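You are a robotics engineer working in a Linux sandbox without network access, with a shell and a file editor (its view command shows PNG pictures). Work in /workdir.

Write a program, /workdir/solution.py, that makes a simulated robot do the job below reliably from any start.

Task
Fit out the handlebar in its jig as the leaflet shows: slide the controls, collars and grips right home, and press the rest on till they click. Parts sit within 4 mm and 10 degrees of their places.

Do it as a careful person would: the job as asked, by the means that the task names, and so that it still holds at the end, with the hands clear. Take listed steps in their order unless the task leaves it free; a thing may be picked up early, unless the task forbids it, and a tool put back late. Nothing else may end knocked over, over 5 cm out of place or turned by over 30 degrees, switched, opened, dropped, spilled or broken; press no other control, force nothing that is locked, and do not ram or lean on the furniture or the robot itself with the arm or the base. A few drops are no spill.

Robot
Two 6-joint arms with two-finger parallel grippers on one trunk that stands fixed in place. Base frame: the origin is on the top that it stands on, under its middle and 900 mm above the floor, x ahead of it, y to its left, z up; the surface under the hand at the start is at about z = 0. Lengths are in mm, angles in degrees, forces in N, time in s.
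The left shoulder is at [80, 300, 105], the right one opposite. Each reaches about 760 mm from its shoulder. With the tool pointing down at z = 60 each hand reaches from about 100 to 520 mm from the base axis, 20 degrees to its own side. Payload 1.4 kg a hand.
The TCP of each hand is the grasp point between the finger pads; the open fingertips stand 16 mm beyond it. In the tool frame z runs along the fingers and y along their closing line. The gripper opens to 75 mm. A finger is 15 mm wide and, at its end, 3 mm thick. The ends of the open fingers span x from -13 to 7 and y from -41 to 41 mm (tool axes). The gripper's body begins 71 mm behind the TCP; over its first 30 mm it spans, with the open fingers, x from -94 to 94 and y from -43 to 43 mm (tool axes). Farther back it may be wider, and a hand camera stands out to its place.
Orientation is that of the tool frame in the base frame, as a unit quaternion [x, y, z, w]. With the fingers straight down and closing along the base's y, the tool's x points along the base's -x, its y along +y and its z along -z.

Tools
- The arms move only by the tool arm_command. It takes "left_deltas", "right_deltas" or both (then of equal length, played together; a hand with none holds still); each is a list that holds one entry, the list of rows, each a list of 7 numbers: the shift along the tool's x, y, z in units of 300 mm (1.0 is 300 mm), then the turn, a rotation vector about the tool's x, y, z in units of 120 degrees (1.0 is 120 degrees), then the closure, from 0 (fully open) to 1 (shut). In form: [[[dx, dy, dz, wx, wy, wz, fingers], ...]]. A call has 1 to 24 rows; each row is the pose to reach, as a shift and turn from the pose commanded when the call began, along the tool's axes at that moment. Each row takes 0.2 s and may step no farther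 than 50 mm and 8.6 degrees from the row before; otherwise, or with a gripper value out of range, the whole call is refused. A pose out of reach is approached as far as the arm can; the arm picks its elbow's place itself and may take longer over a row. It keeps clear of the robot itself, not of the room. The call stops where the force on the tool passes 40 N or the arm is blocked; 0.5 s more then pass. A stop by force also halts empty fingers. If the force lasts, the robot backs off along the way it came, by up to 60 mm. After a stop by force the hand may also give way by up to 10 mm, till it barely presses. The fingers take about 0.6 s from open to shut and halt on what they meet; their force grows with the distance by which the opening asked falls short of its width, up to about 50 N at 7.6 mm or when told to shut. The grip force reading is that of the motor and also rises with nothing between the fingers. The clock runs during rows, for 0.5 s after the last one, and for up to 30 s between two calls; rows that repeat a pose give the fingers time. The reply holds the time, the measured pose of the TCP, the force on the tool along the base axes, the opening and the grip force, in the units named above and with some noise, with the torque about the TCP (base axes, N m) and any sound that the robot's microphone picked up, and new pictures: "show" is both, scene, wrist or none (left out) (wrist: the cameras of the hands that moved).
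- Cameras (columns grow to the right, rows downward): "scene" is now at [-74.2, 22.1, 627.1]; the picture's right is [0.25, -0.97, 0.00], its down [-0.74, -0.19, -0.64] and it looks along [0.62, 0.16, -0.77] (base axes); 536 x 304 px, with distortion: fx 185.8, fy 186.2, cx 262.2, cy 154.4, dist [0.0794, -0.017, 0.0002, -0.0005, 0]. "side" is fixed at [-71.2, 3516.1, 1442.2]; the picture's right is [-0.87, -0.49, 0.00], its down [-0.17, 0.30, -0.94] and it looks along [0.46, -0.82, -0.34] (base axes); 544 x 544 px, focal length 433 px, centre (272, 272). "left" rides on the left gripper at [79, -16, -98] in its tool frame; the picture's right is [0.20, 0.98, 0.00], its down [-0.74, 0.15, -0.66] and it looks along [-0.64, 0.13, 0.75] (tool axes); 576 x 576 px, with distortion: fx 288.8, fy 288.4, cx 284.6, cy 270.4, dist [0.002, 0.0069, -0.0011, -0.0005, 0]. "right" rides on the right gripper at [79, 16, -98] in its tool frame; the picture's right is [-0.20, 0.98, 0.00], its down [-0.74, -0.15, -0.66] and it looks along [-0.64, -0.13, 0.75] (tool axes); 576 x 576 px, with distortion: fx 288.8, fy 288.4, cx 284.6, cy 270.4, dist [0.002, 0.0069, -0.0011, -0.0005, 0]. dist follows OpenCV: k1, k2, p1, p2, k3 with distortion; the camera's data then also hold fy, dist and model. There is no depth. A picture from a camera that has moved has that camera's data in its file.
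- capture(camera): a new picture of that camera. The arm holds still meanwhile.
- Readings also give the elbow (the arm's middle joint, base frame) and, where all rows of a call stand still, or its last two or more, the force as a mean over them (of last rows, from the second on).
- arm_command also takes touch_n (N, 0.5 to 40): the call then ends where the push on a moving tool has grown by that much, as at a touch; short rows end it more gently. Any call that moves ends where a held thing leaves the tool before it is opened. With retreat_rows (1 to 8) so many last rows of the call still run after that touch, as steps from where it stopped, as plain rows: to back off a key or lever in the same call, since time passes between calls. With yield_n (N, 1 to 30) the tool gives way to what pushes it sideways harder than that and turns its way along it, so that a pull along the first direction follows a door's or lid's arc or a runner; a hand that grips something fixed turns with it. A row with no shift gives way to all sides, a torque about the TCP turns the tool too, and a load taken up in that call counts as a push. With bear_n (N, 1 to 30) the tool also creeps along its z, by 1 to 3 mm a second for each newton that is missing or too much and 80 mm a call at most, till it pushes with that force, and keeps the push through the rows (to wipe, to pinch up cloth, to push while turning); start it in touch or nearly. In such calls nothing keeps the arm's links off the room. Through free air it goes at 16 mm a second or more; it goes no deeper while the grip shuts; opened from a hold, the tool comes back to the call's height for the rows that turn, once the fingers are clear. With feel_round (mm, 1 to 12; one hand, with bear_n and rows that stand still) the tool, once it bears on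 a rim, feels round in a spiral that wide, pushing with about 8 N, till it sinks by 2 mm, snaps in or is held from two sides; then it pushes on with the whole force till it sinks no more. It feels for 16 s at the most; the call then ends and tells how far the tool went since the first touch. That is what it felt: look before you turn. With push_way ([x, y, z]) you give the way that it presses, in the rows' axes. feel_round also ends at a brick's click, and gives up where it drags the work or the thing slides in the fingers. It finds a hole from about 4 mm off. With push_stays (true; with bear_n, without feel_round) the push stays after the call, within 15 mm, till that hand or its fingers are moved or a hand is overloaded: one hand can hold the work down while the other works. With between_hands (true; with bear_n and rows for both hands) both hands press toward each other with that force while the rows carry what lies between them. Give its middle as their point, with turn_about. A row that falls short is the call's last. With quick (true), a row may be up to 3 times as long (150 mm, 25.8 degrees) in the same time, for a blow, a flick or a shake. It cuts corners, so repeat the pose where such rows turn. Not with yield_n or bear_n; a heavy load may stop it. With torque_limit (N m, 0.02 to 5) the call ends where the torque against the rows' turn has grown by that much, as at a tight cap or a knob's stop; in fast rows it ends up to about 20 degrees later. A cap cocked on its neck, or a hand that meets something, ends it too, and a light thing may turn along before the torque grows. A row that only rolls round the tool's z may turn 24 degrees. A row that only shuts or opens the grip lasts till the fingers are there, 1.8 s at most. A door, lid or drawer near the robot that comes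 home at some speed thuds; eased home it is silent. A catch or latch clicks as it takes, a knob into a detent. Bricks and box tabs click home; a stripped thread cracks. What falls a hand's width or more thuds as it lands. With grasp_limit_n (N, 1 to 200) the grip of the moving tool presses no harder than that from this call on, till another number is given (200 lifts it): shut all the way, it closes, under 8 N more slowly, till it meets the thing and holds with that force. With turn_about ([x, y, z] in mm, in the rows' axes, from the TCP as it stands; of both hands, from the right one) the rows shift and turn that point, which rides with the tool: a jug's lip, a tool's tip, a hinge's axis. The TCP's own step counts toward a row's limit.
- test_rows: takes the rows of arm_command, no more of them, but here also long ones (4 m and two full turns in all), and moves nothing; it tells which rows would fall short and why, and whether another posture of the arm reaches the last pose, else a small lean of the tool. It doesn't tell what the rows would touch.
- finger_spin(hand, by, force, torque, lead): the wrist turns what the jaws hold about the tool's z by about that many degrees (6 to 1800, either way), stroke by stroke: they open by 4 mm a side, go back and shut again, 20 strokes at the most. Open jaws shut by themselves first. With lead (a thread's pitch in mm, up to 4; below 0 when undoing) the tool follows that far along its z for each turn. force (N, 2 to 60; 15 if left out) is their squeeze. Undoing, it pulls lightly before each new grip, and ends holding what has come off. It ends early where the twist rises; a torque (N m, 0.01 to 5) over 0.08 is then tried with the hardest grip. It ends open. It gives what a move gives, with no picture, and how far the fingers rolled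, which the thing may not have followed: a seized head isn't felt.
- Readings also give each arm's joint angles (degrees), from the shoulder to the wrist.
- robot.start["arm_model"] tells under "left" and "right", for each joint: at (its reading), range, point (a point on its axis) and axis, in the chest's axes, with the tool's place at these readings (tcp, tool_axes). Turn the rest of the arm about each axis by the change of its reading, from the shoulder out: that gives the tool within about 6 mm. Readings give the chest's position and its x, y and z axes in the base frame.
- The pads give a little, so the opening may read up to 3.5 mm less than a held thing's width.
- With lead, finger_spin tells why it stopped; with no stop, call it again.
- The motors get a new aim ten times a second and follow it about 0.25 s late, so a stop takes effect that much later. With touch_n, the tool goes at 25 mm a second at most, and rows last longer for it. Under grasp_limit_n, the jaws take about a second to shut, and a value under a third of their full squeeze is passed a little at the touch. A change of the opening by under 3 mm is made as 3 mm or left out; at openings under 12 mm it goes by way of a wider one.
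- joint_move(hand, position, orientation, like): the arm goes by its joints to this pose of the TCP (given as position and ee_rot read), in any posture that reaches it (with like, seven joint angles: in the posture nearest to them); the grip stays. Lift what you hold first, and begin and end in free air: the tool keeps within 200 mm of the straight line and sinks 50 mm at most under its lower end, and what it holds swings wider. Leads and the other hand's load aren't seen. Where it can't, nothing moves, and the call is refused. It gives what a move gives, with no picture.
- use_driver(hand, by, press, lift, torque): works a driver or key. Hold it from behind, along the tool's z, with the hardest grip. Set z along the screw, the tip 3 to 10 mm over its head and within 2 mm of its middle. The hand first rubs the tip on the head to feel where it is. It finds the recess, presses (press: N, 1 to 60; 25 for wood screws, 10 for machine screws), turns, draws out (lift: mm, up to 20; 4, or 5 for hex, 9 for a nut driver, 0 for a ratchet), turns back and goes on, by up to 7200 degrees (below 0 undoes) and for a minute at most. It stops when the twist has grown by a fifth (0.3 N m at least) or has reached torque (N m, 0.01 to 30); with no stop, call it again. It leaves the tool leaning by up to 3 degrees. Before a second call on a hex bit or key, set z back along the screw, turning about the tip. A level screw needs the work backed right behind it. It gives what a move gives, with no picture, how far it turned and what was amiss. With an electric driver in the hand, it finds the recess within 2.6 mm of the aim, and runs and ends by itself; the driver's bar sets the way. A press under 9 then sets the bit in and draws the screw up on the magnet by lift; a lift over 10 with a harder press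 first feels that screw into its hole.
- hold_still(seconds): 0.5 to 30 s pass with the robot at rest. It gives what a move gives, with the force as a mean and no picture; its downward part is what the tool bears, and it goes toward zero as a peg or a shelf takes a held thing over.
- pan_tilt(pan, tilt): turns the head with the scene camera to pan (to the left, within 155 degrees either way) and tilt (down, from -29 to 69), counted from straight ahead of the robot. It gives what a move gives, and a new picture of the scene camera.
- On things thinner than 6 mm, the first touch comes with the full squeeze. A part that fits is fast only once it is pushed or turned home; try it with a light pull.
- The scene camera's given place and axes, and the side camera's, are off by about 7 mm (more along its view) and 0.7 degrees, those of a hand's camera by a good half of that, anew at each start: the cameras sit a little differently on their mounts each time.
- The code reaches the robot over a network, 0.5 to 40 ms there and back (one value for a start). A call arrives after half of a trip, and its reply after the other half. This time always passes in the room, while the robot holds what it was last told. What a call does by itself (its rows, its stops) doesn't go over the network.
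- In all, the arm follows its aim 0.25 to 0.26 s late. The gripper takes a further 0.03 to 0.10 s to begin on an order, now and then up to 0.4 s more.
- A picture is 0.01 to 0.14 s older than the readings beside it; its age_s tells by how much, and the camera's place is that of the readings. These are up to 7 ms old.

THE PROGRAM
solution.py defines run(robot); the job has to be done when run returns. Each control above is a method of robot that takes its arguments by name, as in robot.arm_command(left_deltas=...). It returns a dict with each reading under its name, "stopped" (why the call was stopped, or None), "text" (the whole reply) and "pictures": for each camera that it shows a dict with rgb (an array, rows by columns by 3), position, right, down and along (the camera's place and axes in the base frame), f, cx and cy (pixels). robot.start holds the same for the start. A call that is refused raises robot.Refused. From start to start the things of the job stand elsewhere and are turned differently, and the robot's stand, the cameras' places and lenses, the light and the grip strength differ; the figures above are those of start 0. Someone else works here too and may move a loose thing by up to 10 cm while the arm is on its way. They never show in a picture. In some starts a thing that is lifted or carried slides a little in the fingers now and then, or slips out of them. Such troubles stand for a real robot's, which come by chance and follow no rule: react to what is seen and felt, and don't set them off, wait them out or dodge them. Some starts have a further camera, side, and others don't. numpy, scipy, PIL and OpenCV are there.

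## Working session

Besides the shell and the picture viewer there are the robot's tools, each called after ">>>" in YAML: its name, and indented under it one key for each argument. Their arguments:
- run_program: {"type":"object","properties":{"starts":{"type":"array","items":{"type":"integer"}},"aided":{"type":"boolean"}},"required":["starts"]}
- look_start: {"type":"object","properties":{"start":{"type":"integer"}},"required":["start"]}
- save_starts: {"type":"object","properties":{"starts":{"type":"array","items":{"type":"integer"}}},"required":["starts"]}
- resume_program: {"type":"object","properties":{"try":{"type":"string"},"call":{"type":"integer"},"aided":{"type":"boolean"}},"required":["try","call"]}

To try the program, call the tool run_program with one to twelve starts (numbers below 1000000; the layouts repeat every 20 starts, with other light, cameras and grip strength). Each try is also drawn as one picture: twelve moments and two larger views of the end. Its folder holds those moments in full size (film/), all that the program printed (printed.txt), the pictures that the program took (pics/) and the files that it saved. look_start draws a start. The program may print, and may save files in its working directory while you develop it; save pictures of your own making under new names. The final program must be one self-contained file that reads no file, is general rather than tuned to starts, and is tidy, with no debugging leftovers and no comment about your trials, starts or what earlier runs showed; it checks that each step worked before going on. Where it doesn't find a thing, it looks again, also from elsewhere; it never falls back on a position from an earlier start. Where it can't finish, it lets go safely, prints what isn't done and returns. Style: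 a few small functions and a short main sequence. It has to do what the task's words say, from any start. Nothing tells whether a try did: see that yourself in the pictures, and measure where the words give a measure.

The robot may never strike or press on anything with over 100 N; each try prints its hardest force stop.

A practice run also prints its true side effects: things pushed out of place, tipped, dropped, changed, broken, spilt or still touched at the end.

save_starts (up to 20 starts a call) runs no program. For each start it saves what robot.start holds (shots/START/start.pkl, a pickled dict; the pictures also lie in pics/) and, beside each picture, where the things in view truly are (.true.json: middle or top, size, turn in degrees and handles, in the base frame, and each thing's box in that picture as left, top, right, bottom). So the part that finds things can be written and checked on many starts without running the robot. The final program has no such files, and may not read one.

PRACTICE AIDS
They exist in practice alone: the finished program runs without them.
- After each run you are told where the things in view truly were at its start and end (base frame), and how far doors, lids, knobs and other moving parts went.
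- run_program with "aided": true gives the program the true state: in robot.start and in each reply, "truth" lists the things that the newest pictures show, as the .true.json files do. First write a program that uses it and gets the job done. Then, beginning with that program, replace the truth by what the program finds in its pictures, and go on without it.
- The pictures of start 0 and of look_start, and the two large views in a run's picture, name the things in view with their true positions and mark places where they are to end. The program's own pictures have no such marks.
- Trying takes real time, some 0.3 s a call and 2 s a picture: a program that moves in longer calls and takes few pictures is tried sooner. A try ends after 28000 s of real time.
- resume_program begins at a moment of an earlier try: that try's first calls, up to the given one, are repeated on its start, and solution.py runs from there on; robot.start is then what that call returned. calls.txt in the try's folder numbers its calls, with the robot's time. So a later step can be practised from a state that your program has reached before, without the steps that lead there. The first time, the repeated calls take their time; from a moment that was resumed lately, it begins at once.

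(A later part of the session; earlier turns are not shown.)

```bash
cd /workdir; ls; wc -l src/*; cat mk.sh; cat src/a_geometry.py src/b_things.py
```

```text
__pycache__
dev
mk.sh
pics
runs
shots
solution.py
src
start0
  178 src/a_geometry.py
  153 src/b_things.py
  105 src/c_picture.py
  201 src/d_arm.py
  129 src/e_looking.py
  274 src/f_job.py
   80 src/g_main.py
 1120 total
#!/bin/bash
cd /workdir; cat src/[a-g]_*.py > dev/core.py
if [ -n "$1" ]; then cat dev/core.py dev/hooks.py dev/$1.py > solution.py; else cat src/*.py > solution.py; fi
python -m py_compile solution.py
"""Fits out the handlebar in the leaflet's order.

The world frame is the jig's: origin in the middle of the bar, y along it to the left, z up. Poses are
4 x 4 matrices, lengths are in mm. Things are found by colour in the hand cameras' pictures and then
measured by fitting their outlines; the jig serves as the target that corrects the arms' readings.
"""
from contextlib import suppress

import cv2
import numpy as np
from scipy.spatial import cKDTree
from scipy.spatial.transform import Rotation

inv, norm = np.linalg.inv, np.linalg.norm
UP = np.array([0.0, 0.0, 1.0])
RANDOM = np.random.default_rng(0)


# ---------------------------------------------------------------- poses

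def pose(p=(0, 0, 0), R=np.eye(3)):
    T = np.eye(4)
    T[:3, :3], T[:3, 3] = R, p
    return T


def twist(v):
    """The pose of a shift and a rotation vector."""
    return pose(v[:3], cv2.Rodrigues(np.array(v[3:], float))[0])


def between(A, B):
    """Shift and rotation vector that lead from pose A to pose B, in A's axes."""
    T = inv(A) @ B
    return np.r_[T[:3, 3], Rotation.from_matrix(T[:3, :3]).as_rotvec()]


def turn(axis, degrees):
    return twist(np.r_[0, 0, 0, np.eye(3)["xyz".index(axis)] * np.radians(degrees)])


def heading(T):
    return np.degrees(np.arctan2(T[1, 0], T[0, 0]))


def shifted(T, by):
    return pose(by) @ T


def carry(T, points):
    return np.asarray(points) @ T[:3, :3].T + T[:3, 3]


def unit(v):
    return v / (norm(v, axis=-1, keepdims=True) + 1e-12)


def doubt(mm, degrees):
    """Covariance of a pose from the spreads of its shift and its turn."""
    return np.diag(np.r_[np.ones(3) * mm, np.ones(3) * np.radians(degrees)] ** 2)


def pointing(yaw, lean, roll=0):
    """Fingers down with the camera toward the robot, then leant to the camera's side and turned."""
    return turn("z", yaw) @ turn("x", roll) @ turn("y", 180 - lean)


# ---------------------------------------------------------------- shapes

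def loft(outlines, at=(0, 0, 0), axis="z"):
    """A solid through stacked outlines: its quads, its edges and the two quads that meet at each edge."""
    P = np.roll(np.array(outlines, float), "zxy".index(axis), axis=2) + at
    Q = np.roll(P, -1, axis=1)
    quads = np.stack([P[:-1], Q[:-1], Q[1:], P[1:]], 2)
    n = np.arange(quads[..., 0, 0].size).reshape(quads.shape[:2])
    edges = np.r_[np.stack([P[1:-1], Q[1:-1]], 2), np.stack([P[:-1], P[1:]], 2)]
    sides = np.r_[np.stack([n[:-1], n[1:]], 2), np.stack([np.roll(n, 1, 1), n], 2)]
    return quads.reshape(-1, 4, 3), edges.reshape(-1, 2, 3), sides.reshape(-1, 2)


def lathe(profile, at=(0, 0, 0), axis="z", start=0.0, n=28):
    """A round solid from (radius, height) pairs; a start angle leaves a flat on it."""
    a = np.linspace(start, 2 * np.pi - start, n, endpoint=start > 0)
    return loft([np.c_[r * np.cos(a), r * np.sin(a), np.full(n, h)] for r, h in profile], at, axis)


def oblong(profile, at=(0, 0, 0)):
    """A solid from (half length, half width, height) triples."""
    return loft([[(a, b, h), (-a, b, h), (-a, -b, h), (a, -b, h)] for a, b, h in profile], at)


def box(x0, x1, half, z0, z1, y=0):
    a = (x1 - x0) / 2
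    return oblong([(0, 0, z0), (a, half, z0), (a, half, z1), (0, 0, z1)], (x0 + a, y, 0))


def rounded_box(x0, x1, half, z0, z1, r):
    bend = np.radians([0, 30, 60, 90])
    a = np.concatenate([bend + k * np.pi / 2 for k in range(4)])
    corners = np.repeat([(1, 1), (-1, 1), (-1, -1), (1, -1)], 4, axis=0) * ((x1 - x0) / 2 - r, half - r)
    levels = [(0, 0, z0)] + [(1, r * np.sin(b), z0 + r - r * np.cos(b)) for b in bend]
    levels += [(1, r * np.cos(b), z1 - r + r * np.sin(b)) for b in bend] + [(0, 0, z1)]
    return loft([np.c_[k * corners + s * np.c_[np.cos(a), np.sin(a)], np.full(16, h)] for k, s, h in levels],
                ((x0 + x1) / 2, 0, 0))


def tube(outer, inner, half, flat=np.inf):
    """A tube along y, whose bore may have a flat at its top."""
    a = np.arange(28) * np.pi / 14
    skin, bore = (np.c_[np.minimum(r * np.cos(a), top), r * np.sin(a)] for r, top in ((outer, np.inf), (inner, flat)))
    stations = (bore, -half), (skin, -half), (skin, half), (bore, half), (bore, -half), (skin, -half)
    return loft([np.c_[outline, np.full(28, y)] for outline, y in stations], axis="y")


def dome(r, z0, z1, top):
    return [(0, z0), (r, z0)] + [(r * np.cos(a), z1 + (top - z1) * np.sin(a)) for a in np.linspace(0, np.pi / 2, 7)]


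def rod(path, r):
    """A round rod along level points (x, y, z) that run in y."""
    a = np.arange(12) * np.pi / 6
    stations = [(path[0], 0)] + [(p, r) for p in path] + [(path[-1], 0)]
    return loft([np.c_[z + s * np.cos(a), x + s * np.sin(a), np.full(12, y)] for (x, y, z), s in stations], axis="y")


def dotted(quads):
    """Points about 3 mm apart all over the quads."""
    def dots(a, b, c, d):
        s, t = (np.linspace(0, 1, 2 + int(max(norm(u), norm(v)) / 3)) for u, v in ((b - a, c - d), (d - a, c - b)))
        s, t = s[:, None, None], t[:, None]
        return ((a + s * (b - a)) * (1 - t) + (d + s * (c - d)) * t).reshape(-1, 3)
    points = np.concatenate([dots(*quad) for quad in quads])
    return points[np.unique(np.round(points / 2.5), axis=0, return_index=True)[1]]


class Shape:
    """Solids that form one rigid thing."""

    def __init__(self, *solids):
        starts = np.cumsum([0] + [len(solid[0]) for solid in solids])
        self.quads = np.concatenate([solid[0] for solid in solids])
        self.edges = np.concatenate([solid[1] for solid in solids])
        self.sides = np.concatenate([solid[2] + start for solid, start in zip(solids, starts)])
        self.normals = unit(np.cross(self.quads[:, 2] - self.quads[:, 0], self.quads[:, 3] - self.quads[:, 1]))
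        self.real = (norm(self.normals[self.sides], axis=2) > 0.5).all(1)
        self.real &= norm(self.edges[:, 0] - self.edges[:, 1], axis=1) > 1e-6
        self.sharp = self.normals[self.sides].prod(1).sum(1) < 0.8
        self.skin, self.skins = dotted(self.quads), [dotted(solid[0]) for solid in solids]

    def facing(self, eye):
        return ((eye - self.quads[:, 0]) * self.normals).sum(1) > 1e-6

    def outline(self, eye, step):
        """Points on the rims and sharp edges that face the eye, step radians apart, with their directions."""
        front = self.facing(eye)[self.sides]
        shown = self.real & ((front[:, 0] != front[:, 1]) | (self.sharp & front.all(1)))
        a, b = self.edges[shown, 0], self.edges[shown, 1]
        length = np.cumsum(np.r_[0, norm(unit(a - eye) - unit(b - eye), axis=1)])
        t = np.interp(np.arange(step / 2, length[-1], step), length, np.arange(len(length)))
        a, b, t = a[t.astype(int)], b[t.astype(int)], t[:, None] % 1
        near = t * norm(a - eye, axis=1, keepdims=True) / norm(b - eye, axis=1, keepdims=True)
        return a + near / (1 - t + near) * (b - a), unit(b - a)


def hidden(points, blockers):
    """Which points lie behind one of the blockers (shape, pose), all in the camera's axes."""
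    out, rays = np.zeros(len(points), bool), unit(points)
    for shape, T in blockers:
        front = shape.facing(inv(T)[:3, 3])
        quads, normals = carry(T, shape.quads[front]), shape.normals[front] @ T[:3, :3].T
        middle = unit(quads.sum((0, 1)))
        cone = (unit(quads) @ middle).min(initial=1)
        near = np.flatnonzero(~out & ((rays @ middle >= cone) | (cone < 0.1)))
        behind = points[near] @ normals.T < (normals * quads[:, 0]).sum(1) - 0.15
        for k in range(4):
            behind &= points[near] @ np.cross(quads[:, k], quads[:, (k + 1) % 4]).T <= 0
        out[near] = behind.any(1)
    return out


# ---------------------------------------------------------------- the hand, the jig and the parts

def finger(side):
    sections = [(-69, 0, 0, 3, 0), (-69, -94, 6.3, 3, 27), (-58, -90, 6.3, 3, 26), (-45, -60.3, 6.3, 3.1, 19),
                (-10.3, -28.6, 6.3, 0.8, 6.7), (16, -5.4, 6.7, -0.1, 2.6), (16, 0, 0, 1, 0)]
    return Shape(loft([[(x1, side * (gap + thick), z), (x0, side * (gap + thick), z), (x0, side * gap, z),
                        (x1, side * gap, z)][::side] for z, x0, x1, gap, thick in sections]))


FINGERS = {side: finger(side) for side in (1, -1)}
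PALM = Shape(box(-94, 8, 50, -101, -62), lathe([(0, -210), (38, -210), (38, -101), (0, -101)], (-44, 0, 0)))
CAMERA = Shape(box(-13, 13, 13, -24, 2))
FINGERTIP = pose((0.6, 0, 16))


def fingers(opening):
    return [(shape, pose((0, side * opening / 2, 0))) for side, shape in FINGERS.items()]


def hand(opening):
    return fingers(opening) + [(PALM, np.eye(4))]


MAT = -82.0          # height of the mat under the bar
TABLE = -94.0        # height of the table that the mat's board and the robot stand on
AHEAD = 178.0        # foot of the leaflet, which leans back by 1 in 5
TUBE_END = 208.0     # end of the bar's tube, out of which a tapered plug stands
BAR_END = 210.0
RIM = 5.2            # height of the rims round the sockets

JIG = Shape(
    rounded_box(-51.5, 42, 34, -19.3, 12, 2),
    rounded_box(42, 82, 54, -9.5, -4.5, 1.5),
    lathe([(0, -TUBE_END), (11, -TUBE_END), (11, TUBE_END), (0, TUBE_END)], axis="y", start=np.arccos(8.5 / 11)),
    lathe([(0, -BAR_END), (8.1, -BAR_END), (9.3, -TUBE_END)], axis="y"),
    lathe([(9.3, TUBE_END), (8.1, BAR_END), (0, BAR_END)], axis="y"),
    lathe([(0, -56), (15, -56), (15, -34)], axis="y"),
    lathe([(15, 34), (15, 56), (0, 56)], axis="y"),
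    oblong([(28.1, 23.1, 12), (28.1, 23.1, 16.3), (25.9, 20.9, 16.3), (25.9, 20.9, 12)], (6, 0, 0)),
    oblong([(10.2, 10.2, -4.5), (10.2, 10.2, 0.3), (7.8, 7.8, 0.3), (7.8, 7.8, -4.5)], (67, 0, 0)),
    lathe([(9.7, 12), (9.7, 16.3), (7.8, 16.3), (7.8, 12)], (-40, 0, 0)),
    *[lathe([(9.7, -4.5), (9.7, -0.6), (7.7, -0.6), (7.7, -4.5)], (66.8, y, 0)) for y in (42, -42)],
    *[box(-0.3, 12.3, 1.1, 11, 12.2, y) for y in (-6, -2, 2, 6)])

BAR_DOTS = np.array([(0, side * y, 8.5) for side in (1, -1) for y in range(65, 205, 27)])
JIG_COLOURS = [(BAR_DOTS, (1.05, 1.05, 1.1)),
               (np.r_[BAR_DOTS[::2] + (24, 0, 0), BAR_DOTS[1::2] - (24, 0, 8)], (0.53, 0.67, 0.75)),
               (np.array([(x, y, 12) for x in (-45, -20, 5, 30) for y in (-28, 28)]), (0.56, 0.59, 0.64))]


def rubber(width):
    """A grip that the fingers have squashed to this width."""
    quads, edges, sides = tube(16.3, 12.6, 50)
    scale = (np.clip(width / 32.4, 0.7, 1), 1, 1)
    return Shape((quads * scale, edges * scale, sides))


RING, FOOT = tube(15.7, 12.1, 8.8, flat=9.7), box(-7.6, 7.6, 7.6, -25.6, -14.5)
SWITCH = Shape(RING, FOOT, box(-24.1, -12.9, 8.4, -3.1, 13.6), box(-24, -13.9, 5.7, 13.6, 18.5))
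BELL = Shape(lathe(dome(18.6, 18.8, 23.7, 34.5)), RING, FOOT, box(-26.8, -10, 3.9, 11.8, 14.6))
THROTTLE = Shape(RING, FOOT, box(-35.3, -14.5, 8.6, -8.3, -3.8))
BRAKE = Shape(rod([(37.3, 4.6, 1.6), (45.2, 31.4, 1.6), (40.1, 71.2, 1.6), (42.1, 104, 1.6)], 4.6),
              RING, box(14.5, 41.9, 7.5, -5.1, 4.6), FOOT)
COLLAR = Shape(tube(15.7, 11.9, 4.8))
GRIP = rubber(32.4)
CAP = Shape(lathe([(0, 0), (12.7, 0), (12.7, -7), (15.7, -7), (15.7, 5.7), (13.8, 7), (0, 7)], axis="y"))
DISPLAY = Shape(box(-19.9, -13.7, 15.3, 13, 13.8), box(-24.7, 24.7, 19.9, 0, 13.7), box(-21.7, 21.7, 16.8, 13, 13.75))
COVER = Shape(oblong([(29, 24.2, 16.1), (29, 24.2, 0), (31.9, 26.9, 0), (31.9, 26.9, 16.5), (23, 18.1, 16.5),
                      (23, 18.1, 16.1), (29, 24.2, 16.1), (29, 24.2, 0)]))
KEY = Shape(lathe([(0, 0), (6.8, 0), (6.8, 13.2), (5.4, 14.6), (0, 14.6)]))
LAMP = Shape(lathe([(0, -16), (11.2, -16), (15.8, -12), (15.8, 14.9), (13.2, 16), (0, 16)], axis="x"),
             box(-6.8, 6.8, 6.8, -23, -14))
SIGNAL = Shape(lathe(dome(9.5, 5.8, 16.3, 22.6)), lathe([(0, 0), (6.2, 0), (6.2, 5.8)]))


class Part:
    """A part with the colours of its first solids, its place, its height over the mat, and the holds that it allows."""

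    def __init__(self, name, shape, colours, home, height, holds):
        self.name, self.shape, self.colours, self.home, self.holds = name, shape, colours, home, holds
        self.lying = pose((0, 0, MAT + height))
        self.on_bar = norm(home[[0, 2], 3]) < 1
        self.way = np.array([0, -np.sign(home[1, 3]), 0]) if self.on_bar else -UP
        self.entry = TUBE_END - abs(home[1, 3]) - shape.skin[:, 1].min() if self.on_bar else RIM
        along = self.way @ home[:3, :3]
        self.nose = along * (shape.skin @ along).max()
        self.soft, self.round, self.clicks = shape is GRIP, shape in (KEY, SIGNAL), shape is CAP or not self.on_bar
        self.pose, self.taken_at, self.heard, self.fitted = None, None, 0, False

    def unsure(self, mm, degrees):
        """Covariance of its pose on the mat; the brake lever's weight tips it in its cradle."""
        return doubt((mm, mm, 1), (0.7, 5 if self.shape is BRAKE else 0.7, degrees))

    def levelled(self):
        """Its pose with the scatter of the measurement taken out: true on the jig, or upright on the mat."""
        if self.engaged():
            return self.before_home(self.shortfall())
        return pose((*self.pose[:2, 3], 0)) @ turn("z", 0 if self.round else heading(self.pose)) @ self.lying

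    def before_home(self, distance):
        return shifted(self.home, -self.way * distance)

    def shortfall(self):
        """How far it still has to go along its way."""
        return (self.home[:3, 3] - self.pose[:3, 3]) @ self.way

    def engaged(self):
        """Whether it is on the bar or in its socket."""
        return self.shortfall() < self.entry - 2 and norm(np.cross(self.pose[:3, 3] - self.home[:3, 3], self.way)) < 5

    def seated(self):
        return norm(self.pose[:3, 3] - self.home[:3, 3]) < 4


def holds(tip, width, yaws, leans, roll=0):
    """Poses of the tool in a part's frame, with the widths held, best first."""
    return [(pose(tip) @ pointing(yaw, lean, roll) @ inv(FINGERTIP), width) for lean in leans for yaw in yaws]


def leaflet():
    """The parts in the leaflet's order."""
    def pair(name, shape, colours, y, hold):
        return [Part(f"{side} {name}", shape, colours, turn("z", yaw) @ pose((0, y, 0)), 16, hold)
                for side, yaw in (("right", 180), ("left", 0))]
    leans, round_about, iron, steel = (10, 20, 0, 30), range(0, 360, 30), (0.38, 0.4, 0.43), (0.64, 0.66, 0.7)
    return [
        Part("light switch", SWITCH, [(0.17, 0.36, 0.58)], pose((0, -65, 0)), 26,
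             holds((-4.2, 0, -6), 39.8, [90], [20, 25, 30], 2)),
        Part("bell", BELL, [(0.72, 0.61, 0.3)], pose((0, 65, 0)), 26, holds((0, 0, 19), 37.2, [-90], [15])),
        Part("throttle", THROTTLE, [(0.68, 0.14, 0.09)], pose((0, -83, 0)), 26,
             holds((-10, 0, -12), 51.4, [90], [38])),
        Part("brake lever", BRAKE, [(0.8, 0.82, 0.85), iron, steel], pose((0, 83, 0)), 26,
             holds((13.1, -1, -4), 58.2, [-90], [38, 34])),
        *pair("collar", COLLAR, [(0.14, 0.48, 0.29)], 97, holds((0, 2, -3.5), 31.4, [-90], [30, 20, 10])),
        *pair("grip", GRIP, [(0.62, 0.39, 0.21)], 152, holds((0, 0, -7), 32.6, [-90], [20])),
        *pair("end cap", CAP, [(0.54, 0.13, 0.08)], BAR_END, holds((0, 1, -3.5), 31.4, [-90], [30, 20, 10])),
        Part("display", DISPLAY, [(0.48, 0.91, 0.63)], pose((6, 0, 12)), 0,
             holds((0, 0, 7.5), 49.6, [-90, 90], leans) + holds((0, 0, 7.5), 39.8, [0, 180], leans)),
        Part("cover", COVER, [(0.99, 0.62, 0.43)], pose((6, 0, 12)), 0,
             holds((0, 0, 7), 53.8, [0, 180], leans) + holds((0, 0, 7), 63.8, [-90, 90], leans)),
        Part("key", KEY, [(0.31, 0.62, 0.45)], pose((-40, 0, 12)), 0, holds((0, 0, 9.5), 13.6, round_about, [20, 10])),
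        Part("lamp", LAMP, [(0.16, 0.17, 0.18)], pose((67, 0, 18.5)), 23,
             holds((0, 0, -5), 32, [-90, 90], leans) + holds((0, 0, -6), 31.6, [0, 180], leans)),
        *[Part(f"{side} signal", SIGNAL, [(0.92, 0.74, 0.37)], pose((66.8, y, -4.5)), 0,
               holds((0, 0, 10), 19.2, round_about, leans)) for side, y in (("right", -42), ("left", 42))]]


def steps(parts):
    """The parts one by one, but the end caps together: pressed against each other, they don't push the jig along."""
    caps = [part for part in parts if part.shape is CAP]
    return [caps if part in caps else [part] for part in parts if part is not caps[1]]
```

```bash
cd /workdir; cat src/c_picture.py src/d_arm.py
```

```text
# ---------------------------------------------------------------- pictures

class Picture:
    """An undistorted picture of a hand camera. Poses and points are in the camera's axes."""

    def __init__(self, shot):
        self.f = np.array([shot["f"], shot.get("fy", shot["f"])])
        self.centre = np.array([shot["cx"], shot["cy"]]) - 0.5
        self.size = shot["rgb"].shape[1::-1]
        K = np.array([[self.f[0], 0, self.centre[0]], [0, self.f[1], self.centre[1]], [0, 0, 1]])
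        maps = cv2.initUndistortRectifyMap(K, np.array(shot.get("dist", np.zeros(5))), None, K, self.size, cv2.CV_32FC1)
        self.rgb = cv2.remap(shot["rgb"], *maps, cv2.INTER_CUBIC, borderMode=cv2.BORDER_REPLICATE)
        tone = cv2.GaussianBlur(np.sqrt(self.rgb.astype(np.float32) + 10), (0, 0), 0.7)
        self.gx, self.gy = cv2.Scharr(tone, -1, 1, 0) / 32, cv2.Scharr(tone, -1, 0, 1) / 32
        xx, yy, xy = (self.gx ** 2).sum(2), (self.gy ** 2).sum(2), (self.gx * self.gy).sum(2)
        grain = np.dstack([xx - yy, 2 * xy]) / (xx + yy + 0.1)[..., None]
        self.grain = {blur: cv2.GaussianBlur(grain, (0, 0), blur) for blur in (4, 2, 1)}

    def project(self, points):
        return points[..., :2] / np.maximum(points[..., 2:], 1e-3) * self.f + self.centre

    def likeness(self, colour, width):
        """How like the colour each pixel is, in patches up to this width. The brightest grey is taken for white."""
        rgb, colour = cv2.GaussianBlur(self.rgb.astype(np.float32), (0, 0), 1) + 8, np.float32(colour)
        rgb /= rgb[rgb.min(2) >= np.percentile(rgb.min(2), 85)].mean(0)
        value = rgb.max(2)
        tint = ((rgb / value[..., None] - colour / colour.max()) ** 2).sum(2)
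        like = np.exp(-tint / 0.07 - np.log(value / colour.max()) ** 2 / 0.3)
        return cv2.morphologyEx(like, cv2.MORPH_TOPHAT, np.ones((width, width)))

    def uncovered(self, blockers):
        """1 for each pixel that shows none of the blockers, else 0."""
        mask = np.ones(self.size[::-1], np.float32)
        for shape, T in blockers:
            quads = carry(T, shape.quads[shape.facing(inv(T)[:3, 3])])
            for quad in np.int32(self.project(quads[(quads[..., 2] > 5).all(1)]).round()):
                cv2.fillConvexPoly(mask, quad, 0)
        return mask

    def visible(self, group, T, others):
        """Outline points of a group of (shape, pose) at T that are in plain view, with the edges' normals."""
        placed, found = [(shape, T @ at) for shape, at in group], []
        for shape, at in placed:
            points, ways = shape.outline(inv(at)[:3, 3], 3.5 / self.f[0])
            found.append(np.c_[carry(at, points), ways @ at[:3, :3].T])
        found = np.concatenate(found)
        pixels = self.project(found[:, :3])
        found = found[(found[:, 2] > 30) & ((pixels > 5) & (pixels < np.subtract(self.size, 6))).all(1)]
        points, ways = np.hsplit(found[~hidden(found[:, :3], placed + others)], 2)
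        along = unit(ways[:, :2] * points[:, 2:] - points[:, :2] * ways[:, 2:])
        return carry(inv(T), points), np.c_[-along[:, 1], along[:, 0]]

    def search(self, points, normals, T, spread):
        """The pose within the spread round T at which most points fall on edges of their own direction."""
        keep = slice(None, None, 1 + len(points) // 200)
        points, (a, b) = points[keep], normals[keep].T
        root, best = np.linalg.cholesky(spread), np.zeros((1, 6))
        moves = np.concatenate([np.tile(np.eye(3)[:, None], (1, len(points), 1)), np.cross(np.eye(3)[:, None], points)])
        moves = (root.T @ (moves @ T[:3, :3].T).reshape(6, -1)).astype(np.float32)
        for blur, jitter in ((4, 1.1), (2, 0.4), (2, 0.2), (1, 0.1)):
            tries = np.r_[best, best[RANDOM.integers(len(best), size=1200)] + RANDOM.normal(0, jitter, (1200, 6))]
            pixels = self.project(carry(T, points) + (tries @ moves).reshape(len(tries), -1, 3))
            grain = cv2.remap(self.grain[blur], pixels.astype(np.float32), None, cv2.INTER_LINEAR)
            score = (grain[..., 0] * (a * a - b * b) + grain[..., 1] * 2 * a * b).mean(1) - 0.003 * (tries ** 2).sum(1)
            best = tries[np.argsort(-score)[:40]]
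        return T @ twist(root @ best[0])

    def nearest_edges(self, pixels, normals, reach):
        """How far along each normal the likeliest edge lies, and its strength."""
        steps = np.arange(-np.ceil(reach) - 1, np.ceil(reach) + 1.5)
        places = (pixels[:, None] + steps[:, None] * normals[:, None]).astype(np.float32)
        gx, gy = (cv2.remap(g, places, None, cv2.INTER_LINEAR) for g in (self.gx, self.gy))
        a, b = normals.T[..., None, None]
        strength = np.maximum(norm(gx * a + gy * b, axis=2) - norm(gx * b - gy * a, axis=2), 0)
        before, here, after = strength[:, :-2], strength[:, 1:-1], strength[:, 2:]
        offset = steps[1:-1] + np.clip((before - after) / np.minimum(2 * (before - 2 * here + after), -1e-9), -1, 1)
        merit = ((here >= before) & (here > after)) * np.sqrt(here) * np.exp(-(offset / reach) ** 2)
        best = np.arange(len(pixels)), merit.argmax(1)
        return offset[best], here[best] * (merit[best] > 0)

    def fit(self, group, guess, spread, others):
        """Pose of a rigid group, its covariance, and the share of its outline that the picture bears out."""
        T, prior = guess, inv(spread)
        for stage, reach in enumerate((None, 4, 3, 2, 2, 1.5, 1.5)):
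            if stage in (0, 1, 4):
                points, normals = self.visible(group, T, others)
                if len(points) < 12:
                    return guess, spread, 0.0
            if reach is None:
                T = self.search(points, normals, T, spread)
                continue
            pixels = self.project(carry(T, points))
            offset, strength = self.nearest_edges(pixels, normals, reach)
            for _ in range(3):
                seen = carry(T, points)
                miss = offset + ((pixels - self.project(seen)) * normals).sum(1)
                slope = normals * self.f / seen[:, 2:]
                slope = np.c_[slope, -(slope * seen[:, :2]).sum(1) / seen[:, 2]] @ T[:3, :3]
                J = np.c_[slope, np.cross(points, slope)]
                weight = np.minimum(strength / 0.3, 1) / (1 + (3 * miss / reach) ** 2) / 2
                information = prior + J.T @ (J * weight[:, None])
                T = T @ twist(np.linalg.solve(information, J.T @ (weight * miss) + prior @ between(T, guess)))
        return T, inv(information), np.mean((abs(miss) < 1) & (strength > 0.1))


# ---------------------------------------------------------------- arms

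JOINTS = [0, 1, 3, 4, 5, 6]
STIFFNESS = np.repeat([80e3, 10e3], 3)                   # of the joints, in N mm a radian
PLAY = np.radians([0.3, 0.3, 0.3, 0.5, 0.5, 0.7])        # what a joint's reading is off by from move to move
OPEN = 75.0


class Setback(Exception):
    """A step did not work."""


def friction(q):
    """How far friction keeps each joint behind its aim; the shoulder's grows with its load."""
    return np.radians([0.35, 0.85 + 0.75 * np.sin(q[1]), 0.9, 0.75, 0.78, 0.75])


class Arm:
    """An arm whose flaws (place of its foot, joint offsets, play) are learnt from its pictures of the jig."""

    def __init__(self, robot, side):
        self.robot, self.side, self.outward = robot, side, 1 if side == "left" else -1
        model = robot.start["arm_model"][side]
        self.rest, self.limits = np.radians(model["at"])[JOINTS], np.radians(model["range"])[JOINTS]
        pivots = np.array(model["point"])[JOINTS]
        self.axes, self.pivots = unit(np.array(model["axis"])[JOINTS]), pivots - pivots[0]
        self.tcp = pose(model["tcp"] - pivots[0], Rotation.from_matrix(np.transpose(model["tool_axes"])).as_matrix())
        self.foot = pose(pivots[0] + robot.start["chest position"])
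        self.base, self.located = pose((-280, 0, TABLE)), False
        self.flaws = np.zeros(18)
        self.spread = np.diag(np.r_[30, 30, 12, np.radians([0.7, 0.7, 5] + [2] * 6), PLAY] ** 2)
        self.q, self.aim, self.lag, self.sag = self.rest, self.rest, np.zeros(6), np.zeros(6)
        self.asked, self.held, self.hold, self.width = OPEN, None, np.eye(4), 0
        self.note(robot.start)
        self.mount = self.find_mount(robot.start["pictures"][side])

    def note(self, reply):
        """Takes over the readings; the play of each joint that has moved is unknown again."""
        q = np.radians(reply[self.side + "_joint angles"])[JOINTS]
        self.read = pose(reply[self.side + "_position"], Rotation.from_quat(reply[self.side + "_ee_rot"]).as_matrix())
        kept = np.r_[np.ones(12), np.exp(-abs(q - self.q) / np.radians(6))]
        self.flaws *= kept
        self.spread = self.spread * np.outer(kept, kept) + np.diag((1.02 - kept ** 2) * np.r_[np.zeros(12), PLAY] ** 2)
        self.spread[:6, :6] += doubt(0.1, 0.01)
        self.q, self.opening, self.force = q, reply[self.side + "_opening"], np.array(reply[self.side + "_force"])

    def find_mount(self, shot):
        """Where the camera truly sits on the tool, from how it sees the fingers."""
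        stated = pose(shot["position"], Rotation.from_matrix(np.c_[shot["right"], shot["down"], shot["along"]]).as_matrix())
        guess = inv(stated) @ self.read
        beyond = [(Shape(box(-110, 20, 90, -101, -50)), guess)]
        return inv(Picture(shot).fit(fingers(self.opening), guess, doubt(4, 0.3), beyond)[0])

    def chain(self, q):
        """The tool's pose from the foot at these joint angles, and its Jacobian in the tool's axes."""
        T, axes, pivots = np.eye(4), [], []
        for axis, pivot, angle in zip(self.axes, self.pivots, q - self.rest):
            axes.append(T[:3, :3] @ axis)
            pivots.append(carry(T, pivot))
            R = cv2.Rodrigues(axis * angle)[0]
            T = T @ pose(pivot - R @ pivot, R)
        T = T @ self.tcp
        return T, np.c_[np.cross(axes, T[:3, 3] - pivots) @ T[:3, :3], axes @ T[:3, :3]].T

    def tool(self, q=None, flaws=None):
        """Where the tool truly is at these readings."""
        q, flaws = self.q if q is None else q, self.flaws if flaws is None else flaws
        return self.base @ self.foot @ twist(flaws[:6]) @ self.chain(q + flaws[6:12] + flaws[12:])[0]

    def joints(self, goal, near=None):
        """The readings at which the tool is at the goal; at a joint's limit it gives up its turn first."""
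        offsets, goal = self.flaws[6:12] + self.flaws[12:], inv(self.base @ self.foot @ twist(self.flaws[:6])) @ goal
        q = np.array([self.axes[0, 2] * np.arctan2(goal[1, 3], goal[0, 3]), 0.4, 1.8, 0.9, 1.57, 0]) if near is None else near
        weight, (low, high) = np.repeat([1, 20], 3), self.limits.T + [[0.02], [-0.02]]
        for _ in range(30):
            T, J = self.chain(q + offsets)
            J, miss = J * weight[:, None], between(T, goal) * weight
            step = np.linalg.solve(J.T @ J + np.eye(6), J.T @ miss)
            J[:, ((q <= low) & (step < 0)) | ((q >= high) & (step > 0))] = 0
            step = np.linalg.solve(J.T @ J + np.eye(6), J.T @ miss)
            q = np.clip(q + step * min(1, 0.4 / (abs(step).max() + 1e-9)), low, high)
            if abs(step).max() < 1e-3:
                break
        return q

    def leeway(self, goal, force=np.zeros(3)):
        """Degrees left to the nearest joint limit with the tool pushing at the goal; below 0 if it is out of reach."""
        q = self.joints(goal)
        miss, aims = between(self.tool(q), goal), np.array([q, q + self.load(q, force)])
        return np.degrees(np.min([aims - self.limits[:, 0], self.limits[:, 1] - aims]) - norm(miss[3:])) - norm(miss[:3])

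    def line(self, first, last):
        """Joint angles from first to last that take the tool along a straight line and turn it evenly."""
        start, goal = self.tool(first), self.tool(last)
        way, path = between(start, goal), []
        for share in np.linspace(0, 1, 2 + int(norm(way[:3]) / 12 + abs(last - first).max() / 0.15)):
            q = first + share * (last - first)
            T = start @ twist(share * way)
            path.append(self.joints(T if norm(way[3:]) < 0.3 else pose(T[:3, 3], self.tool(q)[:3, :3]), q))
        return path

    def load(self, q, force):
        """How far the aims must lie beyond the joints for the held part, or the fingertips, to push with this force."""
        force = force @ self.tool(q)[:3, :3]
        point = (self.hold if self.held else FINGERTIP)[:3, 3]
        return self.chain(q)[1].T @ np.r_[force, np.cross(point, force)] / STIFFNESS

    def course(self, path, pace, force=np.zeros(3), shake=0.0):
        """Aims, one for each row, that lead through the joint angles of the path at pace mm a row.

        Each lies ahead by what friction and the push take. A fading shake at the end frees the joints of friction.
        """
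        q, aims, paces, band = self.q, [self.aim], [], friction(path[-1])
        for goal, speed in zip(path, np.broadcast_to(pace, len(path))):
            load = self.sag + self.load(goal, force)
            for there in np.linspace(q, goal, 2 + int(abs(goal - q).max() / 0.03))[1:]:
                self.lag, q = np.clip(self.lag + 20 * (there - q), -band, band), there
                aims.append(q + load + self.lag)
                paces.append(speed)
        poses = [self.chain(aim)[0] for aim in aims]
        steps = np.array([between(A, B) for A, B in zip(poses, poses[1:])])
        cost = np.maximum(norm(steps[:, :3], axis=1) / paces, norm(steps[:, 3:], axis=1) / 0.12)
        cost = np.cumsum(np.r_[0, cost + 1e-6])
        marks = np.linspace(0, cost[-1], 2 + int(cost[-1]))[1:]
        aims = list(np.transpose([np.interp(marks, cost, column) for column in np.transpose(aims)]))
        if shake:
            swings = np.linspace(shake, 0.85, 6) * np.tile([1, -1], 3)
            aims += [q + load + swing * band * [1, 1, -1, 1, 1, 1] for swing in swings.repeat(2)] + [q + load]
            self.lag = np.zeros(6)
        return np.clip(aims, *self.limits.T)

    def rows(self, aims):
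        start, scale = self.chain(self.aim)[0], np.repeat([300, np.radians(120)], 3)
        return [[*map(float, between(start, self.chain(aim)[0]) / scale), 1 - self.asked / OPEN] for aim in aims]

    def follow(self, path, pace, shake=0.0):
        """Moves through free air, and learns from where the joints come to rest how far they hang."""
        play({self: self.course(path, pace, shake=shake)}, wait=3)
        miss, band = self.aim - self.q - self.sag, friction(self.q) * (0.1 if shake else 1.3)
        self.lag = np.clip(miss, -band, band)
        if abs(miss - self.lag).max() > np.radians(3):
            raise Setback("the hand met something on its way")
        self.sag = np.clip(self.sag + np.clip(0.7 * (miss - self.lag), -0.005, 0.005), -0.015, 0.015)

    def way_to(self, goal):
        return self.line(self.q, self.joints(goal, self.q))

    def move(self, goal, pace=8, shake=0.0):
        self.follow(self.way_to(goal), pace, shake)

    def stand(self):
        """Sets the aims on the joints as they stand, since a stop leaves them at a pose that isn't told."""
        self.aim, self.lag, T = self.q, np.zeros(6), self.read
        with suppress(self.robot.Refused):
            self.note(self.robot.joint_move(hand=self.side, position=T[:3, 3].tolist(),
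                                            orientation=Rotation.from_matrix(T[:3, :3]).as_quat().tolist()))

    def grip(self, opening, **options):
        self.asked = float(np.clip(opening, 0, OPEN))
        play({self: [self.aim]}, wait=2, **options)

    def learn(self, picture, group, others, moved):
        """Fits the group, which stands in the world but may have moved a little, and corrects the flaws by it."""
        def view(flaws):
            return inv(self.tool(flaws=flaws) @ self.mount)
        guess = view(self.flaws)
        J = np.transpose([between(guess, view(self.flaws + 1e-4 * e)) / 1e-4 for e in np.eye(18)])
        before = self.spread + moved * np.pad(doubt(5, 0.8), (0, 12))
        spread = J @ before @ J.T
        T, left, quality = picture.fit(group, guess, spread, others)
        if quality > 0.5:
            gain = before @ J.T @ inv(spread)
            for _ in range(3):
                self.flaws = self.flaws + gain @ between(view(self.flaws), T)
            self.spread = before - gain @ (spread - left) @ gain.T
        return quality


def play(courses, wait=0, **options):
    """Takes one arm or both through their aims and then waits so many rows. Clicks are put down to the held parts."""
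    count, robot = max(map(len, courses.values())) + wait, next(iter(courses)).robot
    for first in range(0, count, 24):
        aims = {arm: [course[min(i, len(course) - 1)] for i in range(first, min(first + 24, count))]
                for arm, course in courses.items()}
        try:
            reply = robot.arm_command(**{arm.side + "_deltas": [arm.rows(aims[arm])] for arm in courses}, **options)
        except robot.Refused as refusal:
            raise Setback(f"a move was refused ({refusal})")
        sounds = str(reply.get("heard"))
        for arm in courses:
            arm.note(reply)
            arm.aim = aims[arm][-1]
            if arm.held:
                arm.held.heard += (sounds.count("snap") - sounds.count("pop")) / len(courses)
        if reply["stopped"]:
            for arm in courses:
                arm.stand()
            raise Setback("the hand was stopped")
    return reply
```

```bash
cd /workdir; cat src/e_looking.py
```

```text
# ---------------------------------------------------------------- looking

FIELD = np.dstack(np.mgrid[-110:170:4, -440:440:4])      # where things are looked for


def scenery(parts, but=None):
    return [(JIG, np.eye(4))] + [(part.shape, part.pose) for part in parts if part.pose is not None and part is not but]


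class View(Picture):
    """A new picture of an arm's camera, with the camera's pose in the world."""

    def __init__(self, arm):
        super().__init__(play({arm: [arm.aim]}, wait=1, show="wrist")["pictures"][arm.side])
        self.camera = arm.tool() @ arm.mount
        self.hand = [(shape, inv(arm.mount) @ T) for shape, T in hand(arm.opening)]

    def blockers(self, things):
        return self.hand + [(shape, inv(self.camera) @ T) for shape, T in things]

    def shown(self, shape, T, things):
        """How much of the outline of a shape at T is in plain view."""
        return len(self.visible([(shape, np.eye(4))], inv(self.camera) @ T, self.blockers(things))[0])

    def measure(self, shape, guess, spread, things):
        """The pose of a shape near the guess, and how well the picture bears it out."""
        T, _, quality = self.fit([(shape, np.eye(4))], inv(self.camera) @ guess, spread, self.blockers(things))
        return self.camera @ T, quality


def coverage(views, maps, points, yaws):
    """For each yaw and each place of the field, the mean of the views' maps (value, weight) at the points."""
    votes = np.zeros((len(yaws), *FIELD.shape[:2], 2), np.float32)
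    for point in points:
        level, plane = np.dstack([FIELD, np.full(FIELD.shape[:2], point[2])]), 0
        for view, values in zip(views, maps):
            seen = carry(inv(view.camera), level).astype(np.float32)
            weight = (seen[..., 2:] > 30) / (1 + (seen[..., 2:] / 300) ** 4) / len(points)
            plane = plane + weight * cv2.remap(values, view.project(seen).astype(np.float32), None, cv2.INTER_LINEAR)
        for layer, yaw in zip(votes, yaws):
            layer += np.roll(plane, -np.int32(np.round(carry(turn("z", yaw), point)[:2] / 4)), (0, 1))
    return votes[..., 0] / (votes[..., 1] + 0.3)


def spot(views, colours, width, lying, yaws, things, count):
    """Scores and poses at which a thing's coloured points fall best on their colours; the first yaw is the likeliest."""
    masks = [view.uncovered(view.blockers(things)) for view in views]
    apart = abs((yaws[:, None] - yaws + 180) % 360 - 180)
    score, found = (1 - apart[0] / 600)[:, None, None], []
    for points, colour in colours:
        maps = [np.dstack([view.likeness(colour, width) * mask, mask]) for view, mask in zip(views, masks)]
        score = score * coverage(views, maps, carry(lying, points), yaws) ** (1 / len(colours))
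    for _ in range(count):
        k, i, j = np.unravel_index(score.argmax(), score.shape)
        found.append((score[k, i, j], pose((*FIELD[i, j], 0)) @ turn("z", yaws[k]) @ lying))
        score[apart[k] <= 30, max(i - 4, 0):i + 5, max(j - 4, 0):j + 5] = 0
    return found


def find_jig(arm, view):
    """Moves the world's origin to the jig, if the picture shows it."""
    yaws = np.array(sorted(range(-40, 41, 4), key=abs))
    fits = [view.measure(JIG, T, doubt(10, 3), []) for _, T in spot([view], JIG_COLOURS, 301, np.eye(4), yaws, [], 4)]
    T, quality = max(fits, key=lambda fit: fit[1])
    if quality > 0.55 and view.shown(JIG, T, []) > 300:
        origin = pose((*T[:2, 3], 0)) @ turn("z", heading(T))
        arm.base, arm.located = inv(origin) @ arm.base, True


def find(part, views, parts, turned):
    """Looks for the part on the mat, by its colours and then by its outline. Returns whether it is there."""
    things, best, part.pose = scenery(parts, part), 0, None
    yaws = heading(part.home) + turned + np.array(sorted(range(-90, 91, 15), key=abs))
    colours = [(skin[RANDOM.choice(len(skin), 24)], colour) for skin, colour in zip(part.shape.skins, part.colours)]
    width = 2 * max(int(np.ptp(part.shape.skins[0], axis=0).min()), 8) + 5
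    for score, guess in spot(views, colours, width, part.lying, yaws, things, 30):
        if score < max(0.12, 1.1 * best):
            break
        nearest = sorted(views, key=lambda view: -view.shown(part.shape, guess, things))[:3]
        fits = [view.measure(part.shape, guess, part.unsure(5, 10), things) for view in nearest]
        weights = np.array([quality ** 4 + 1e-6 for _, quality in fits])
        quality = np.average([quality for _, quality in fits], weights=weights)
        merit = score * quality ** 2 * (0.3 if part.on_bar and guess[1, 3] * part.way[1] > 60 else 1)
        if quality > 0.5 and merit > best:
            part.pose, best = guess @ twist(np.average([between(guess, T) for T, _ in fits], 0, weights)), merit
    return part.pose is not None


def see_jig(arm, view, parts):
    """Corrects the arm's flaws by the view, if it shows enough of the jig."""
    jig, *others = scenery(parts)
    if view.shown(*jig, others) > 120 and arm.learn(view, [jig], view.blockers(others), 0) < 0.5:
        arm.learn(view, [jig], view.blockers(others), 1)
    view.camera = arm.tool() @ arm.mount


def see_held(arm, view, parts):
    """Corrects the hold on the part in the hand, in which it may have slid."""
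    part = arm.held
    if arm.opening < arm.width - 8:
        arm.held, part.pose = None, part.pose if part.engaged() else None
        raise Setback(f"the {part.name} slipped out of the fingers")
    shape, guess = rubber(arm.opening) if part.soft else part.shape, arm.tool() @ arm.hold
    near, far = (view.measure(shape, guess, spread, scenery(parts, part))
                 for spread in (doubt(1.2, 0.4 if part.round else 1.5), doubt(5, 8)))
    T, quality = far if far[1] > near[1] + 0.2 else near
    part.pose = T if quality > 0.45 else guess
    arm.hold = inv(arm.tool()) @ part.pose


def look(arm, parts):
    """Takes a view and learns from it where the hand and the part in it are."""
    view = View(arm)
    if arm.held:
        arm.held.pose = arm.tool() @ arm.hold
    see_jig(arm, view, parts)
    if arm.held:
        see_held(arm, view, parts)
    return view


def see_part(arm, part, guess, spread, parts):
    """Takes a view and measures a part that is not in the hand. Returns whether it is near the guess."""
    T, quality = look(arm, parts).measure(part.shape, guess, spread, scenery(parts, part))
    if quality > 0.45:
        part.pose = T
    return quality > 0.45
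```

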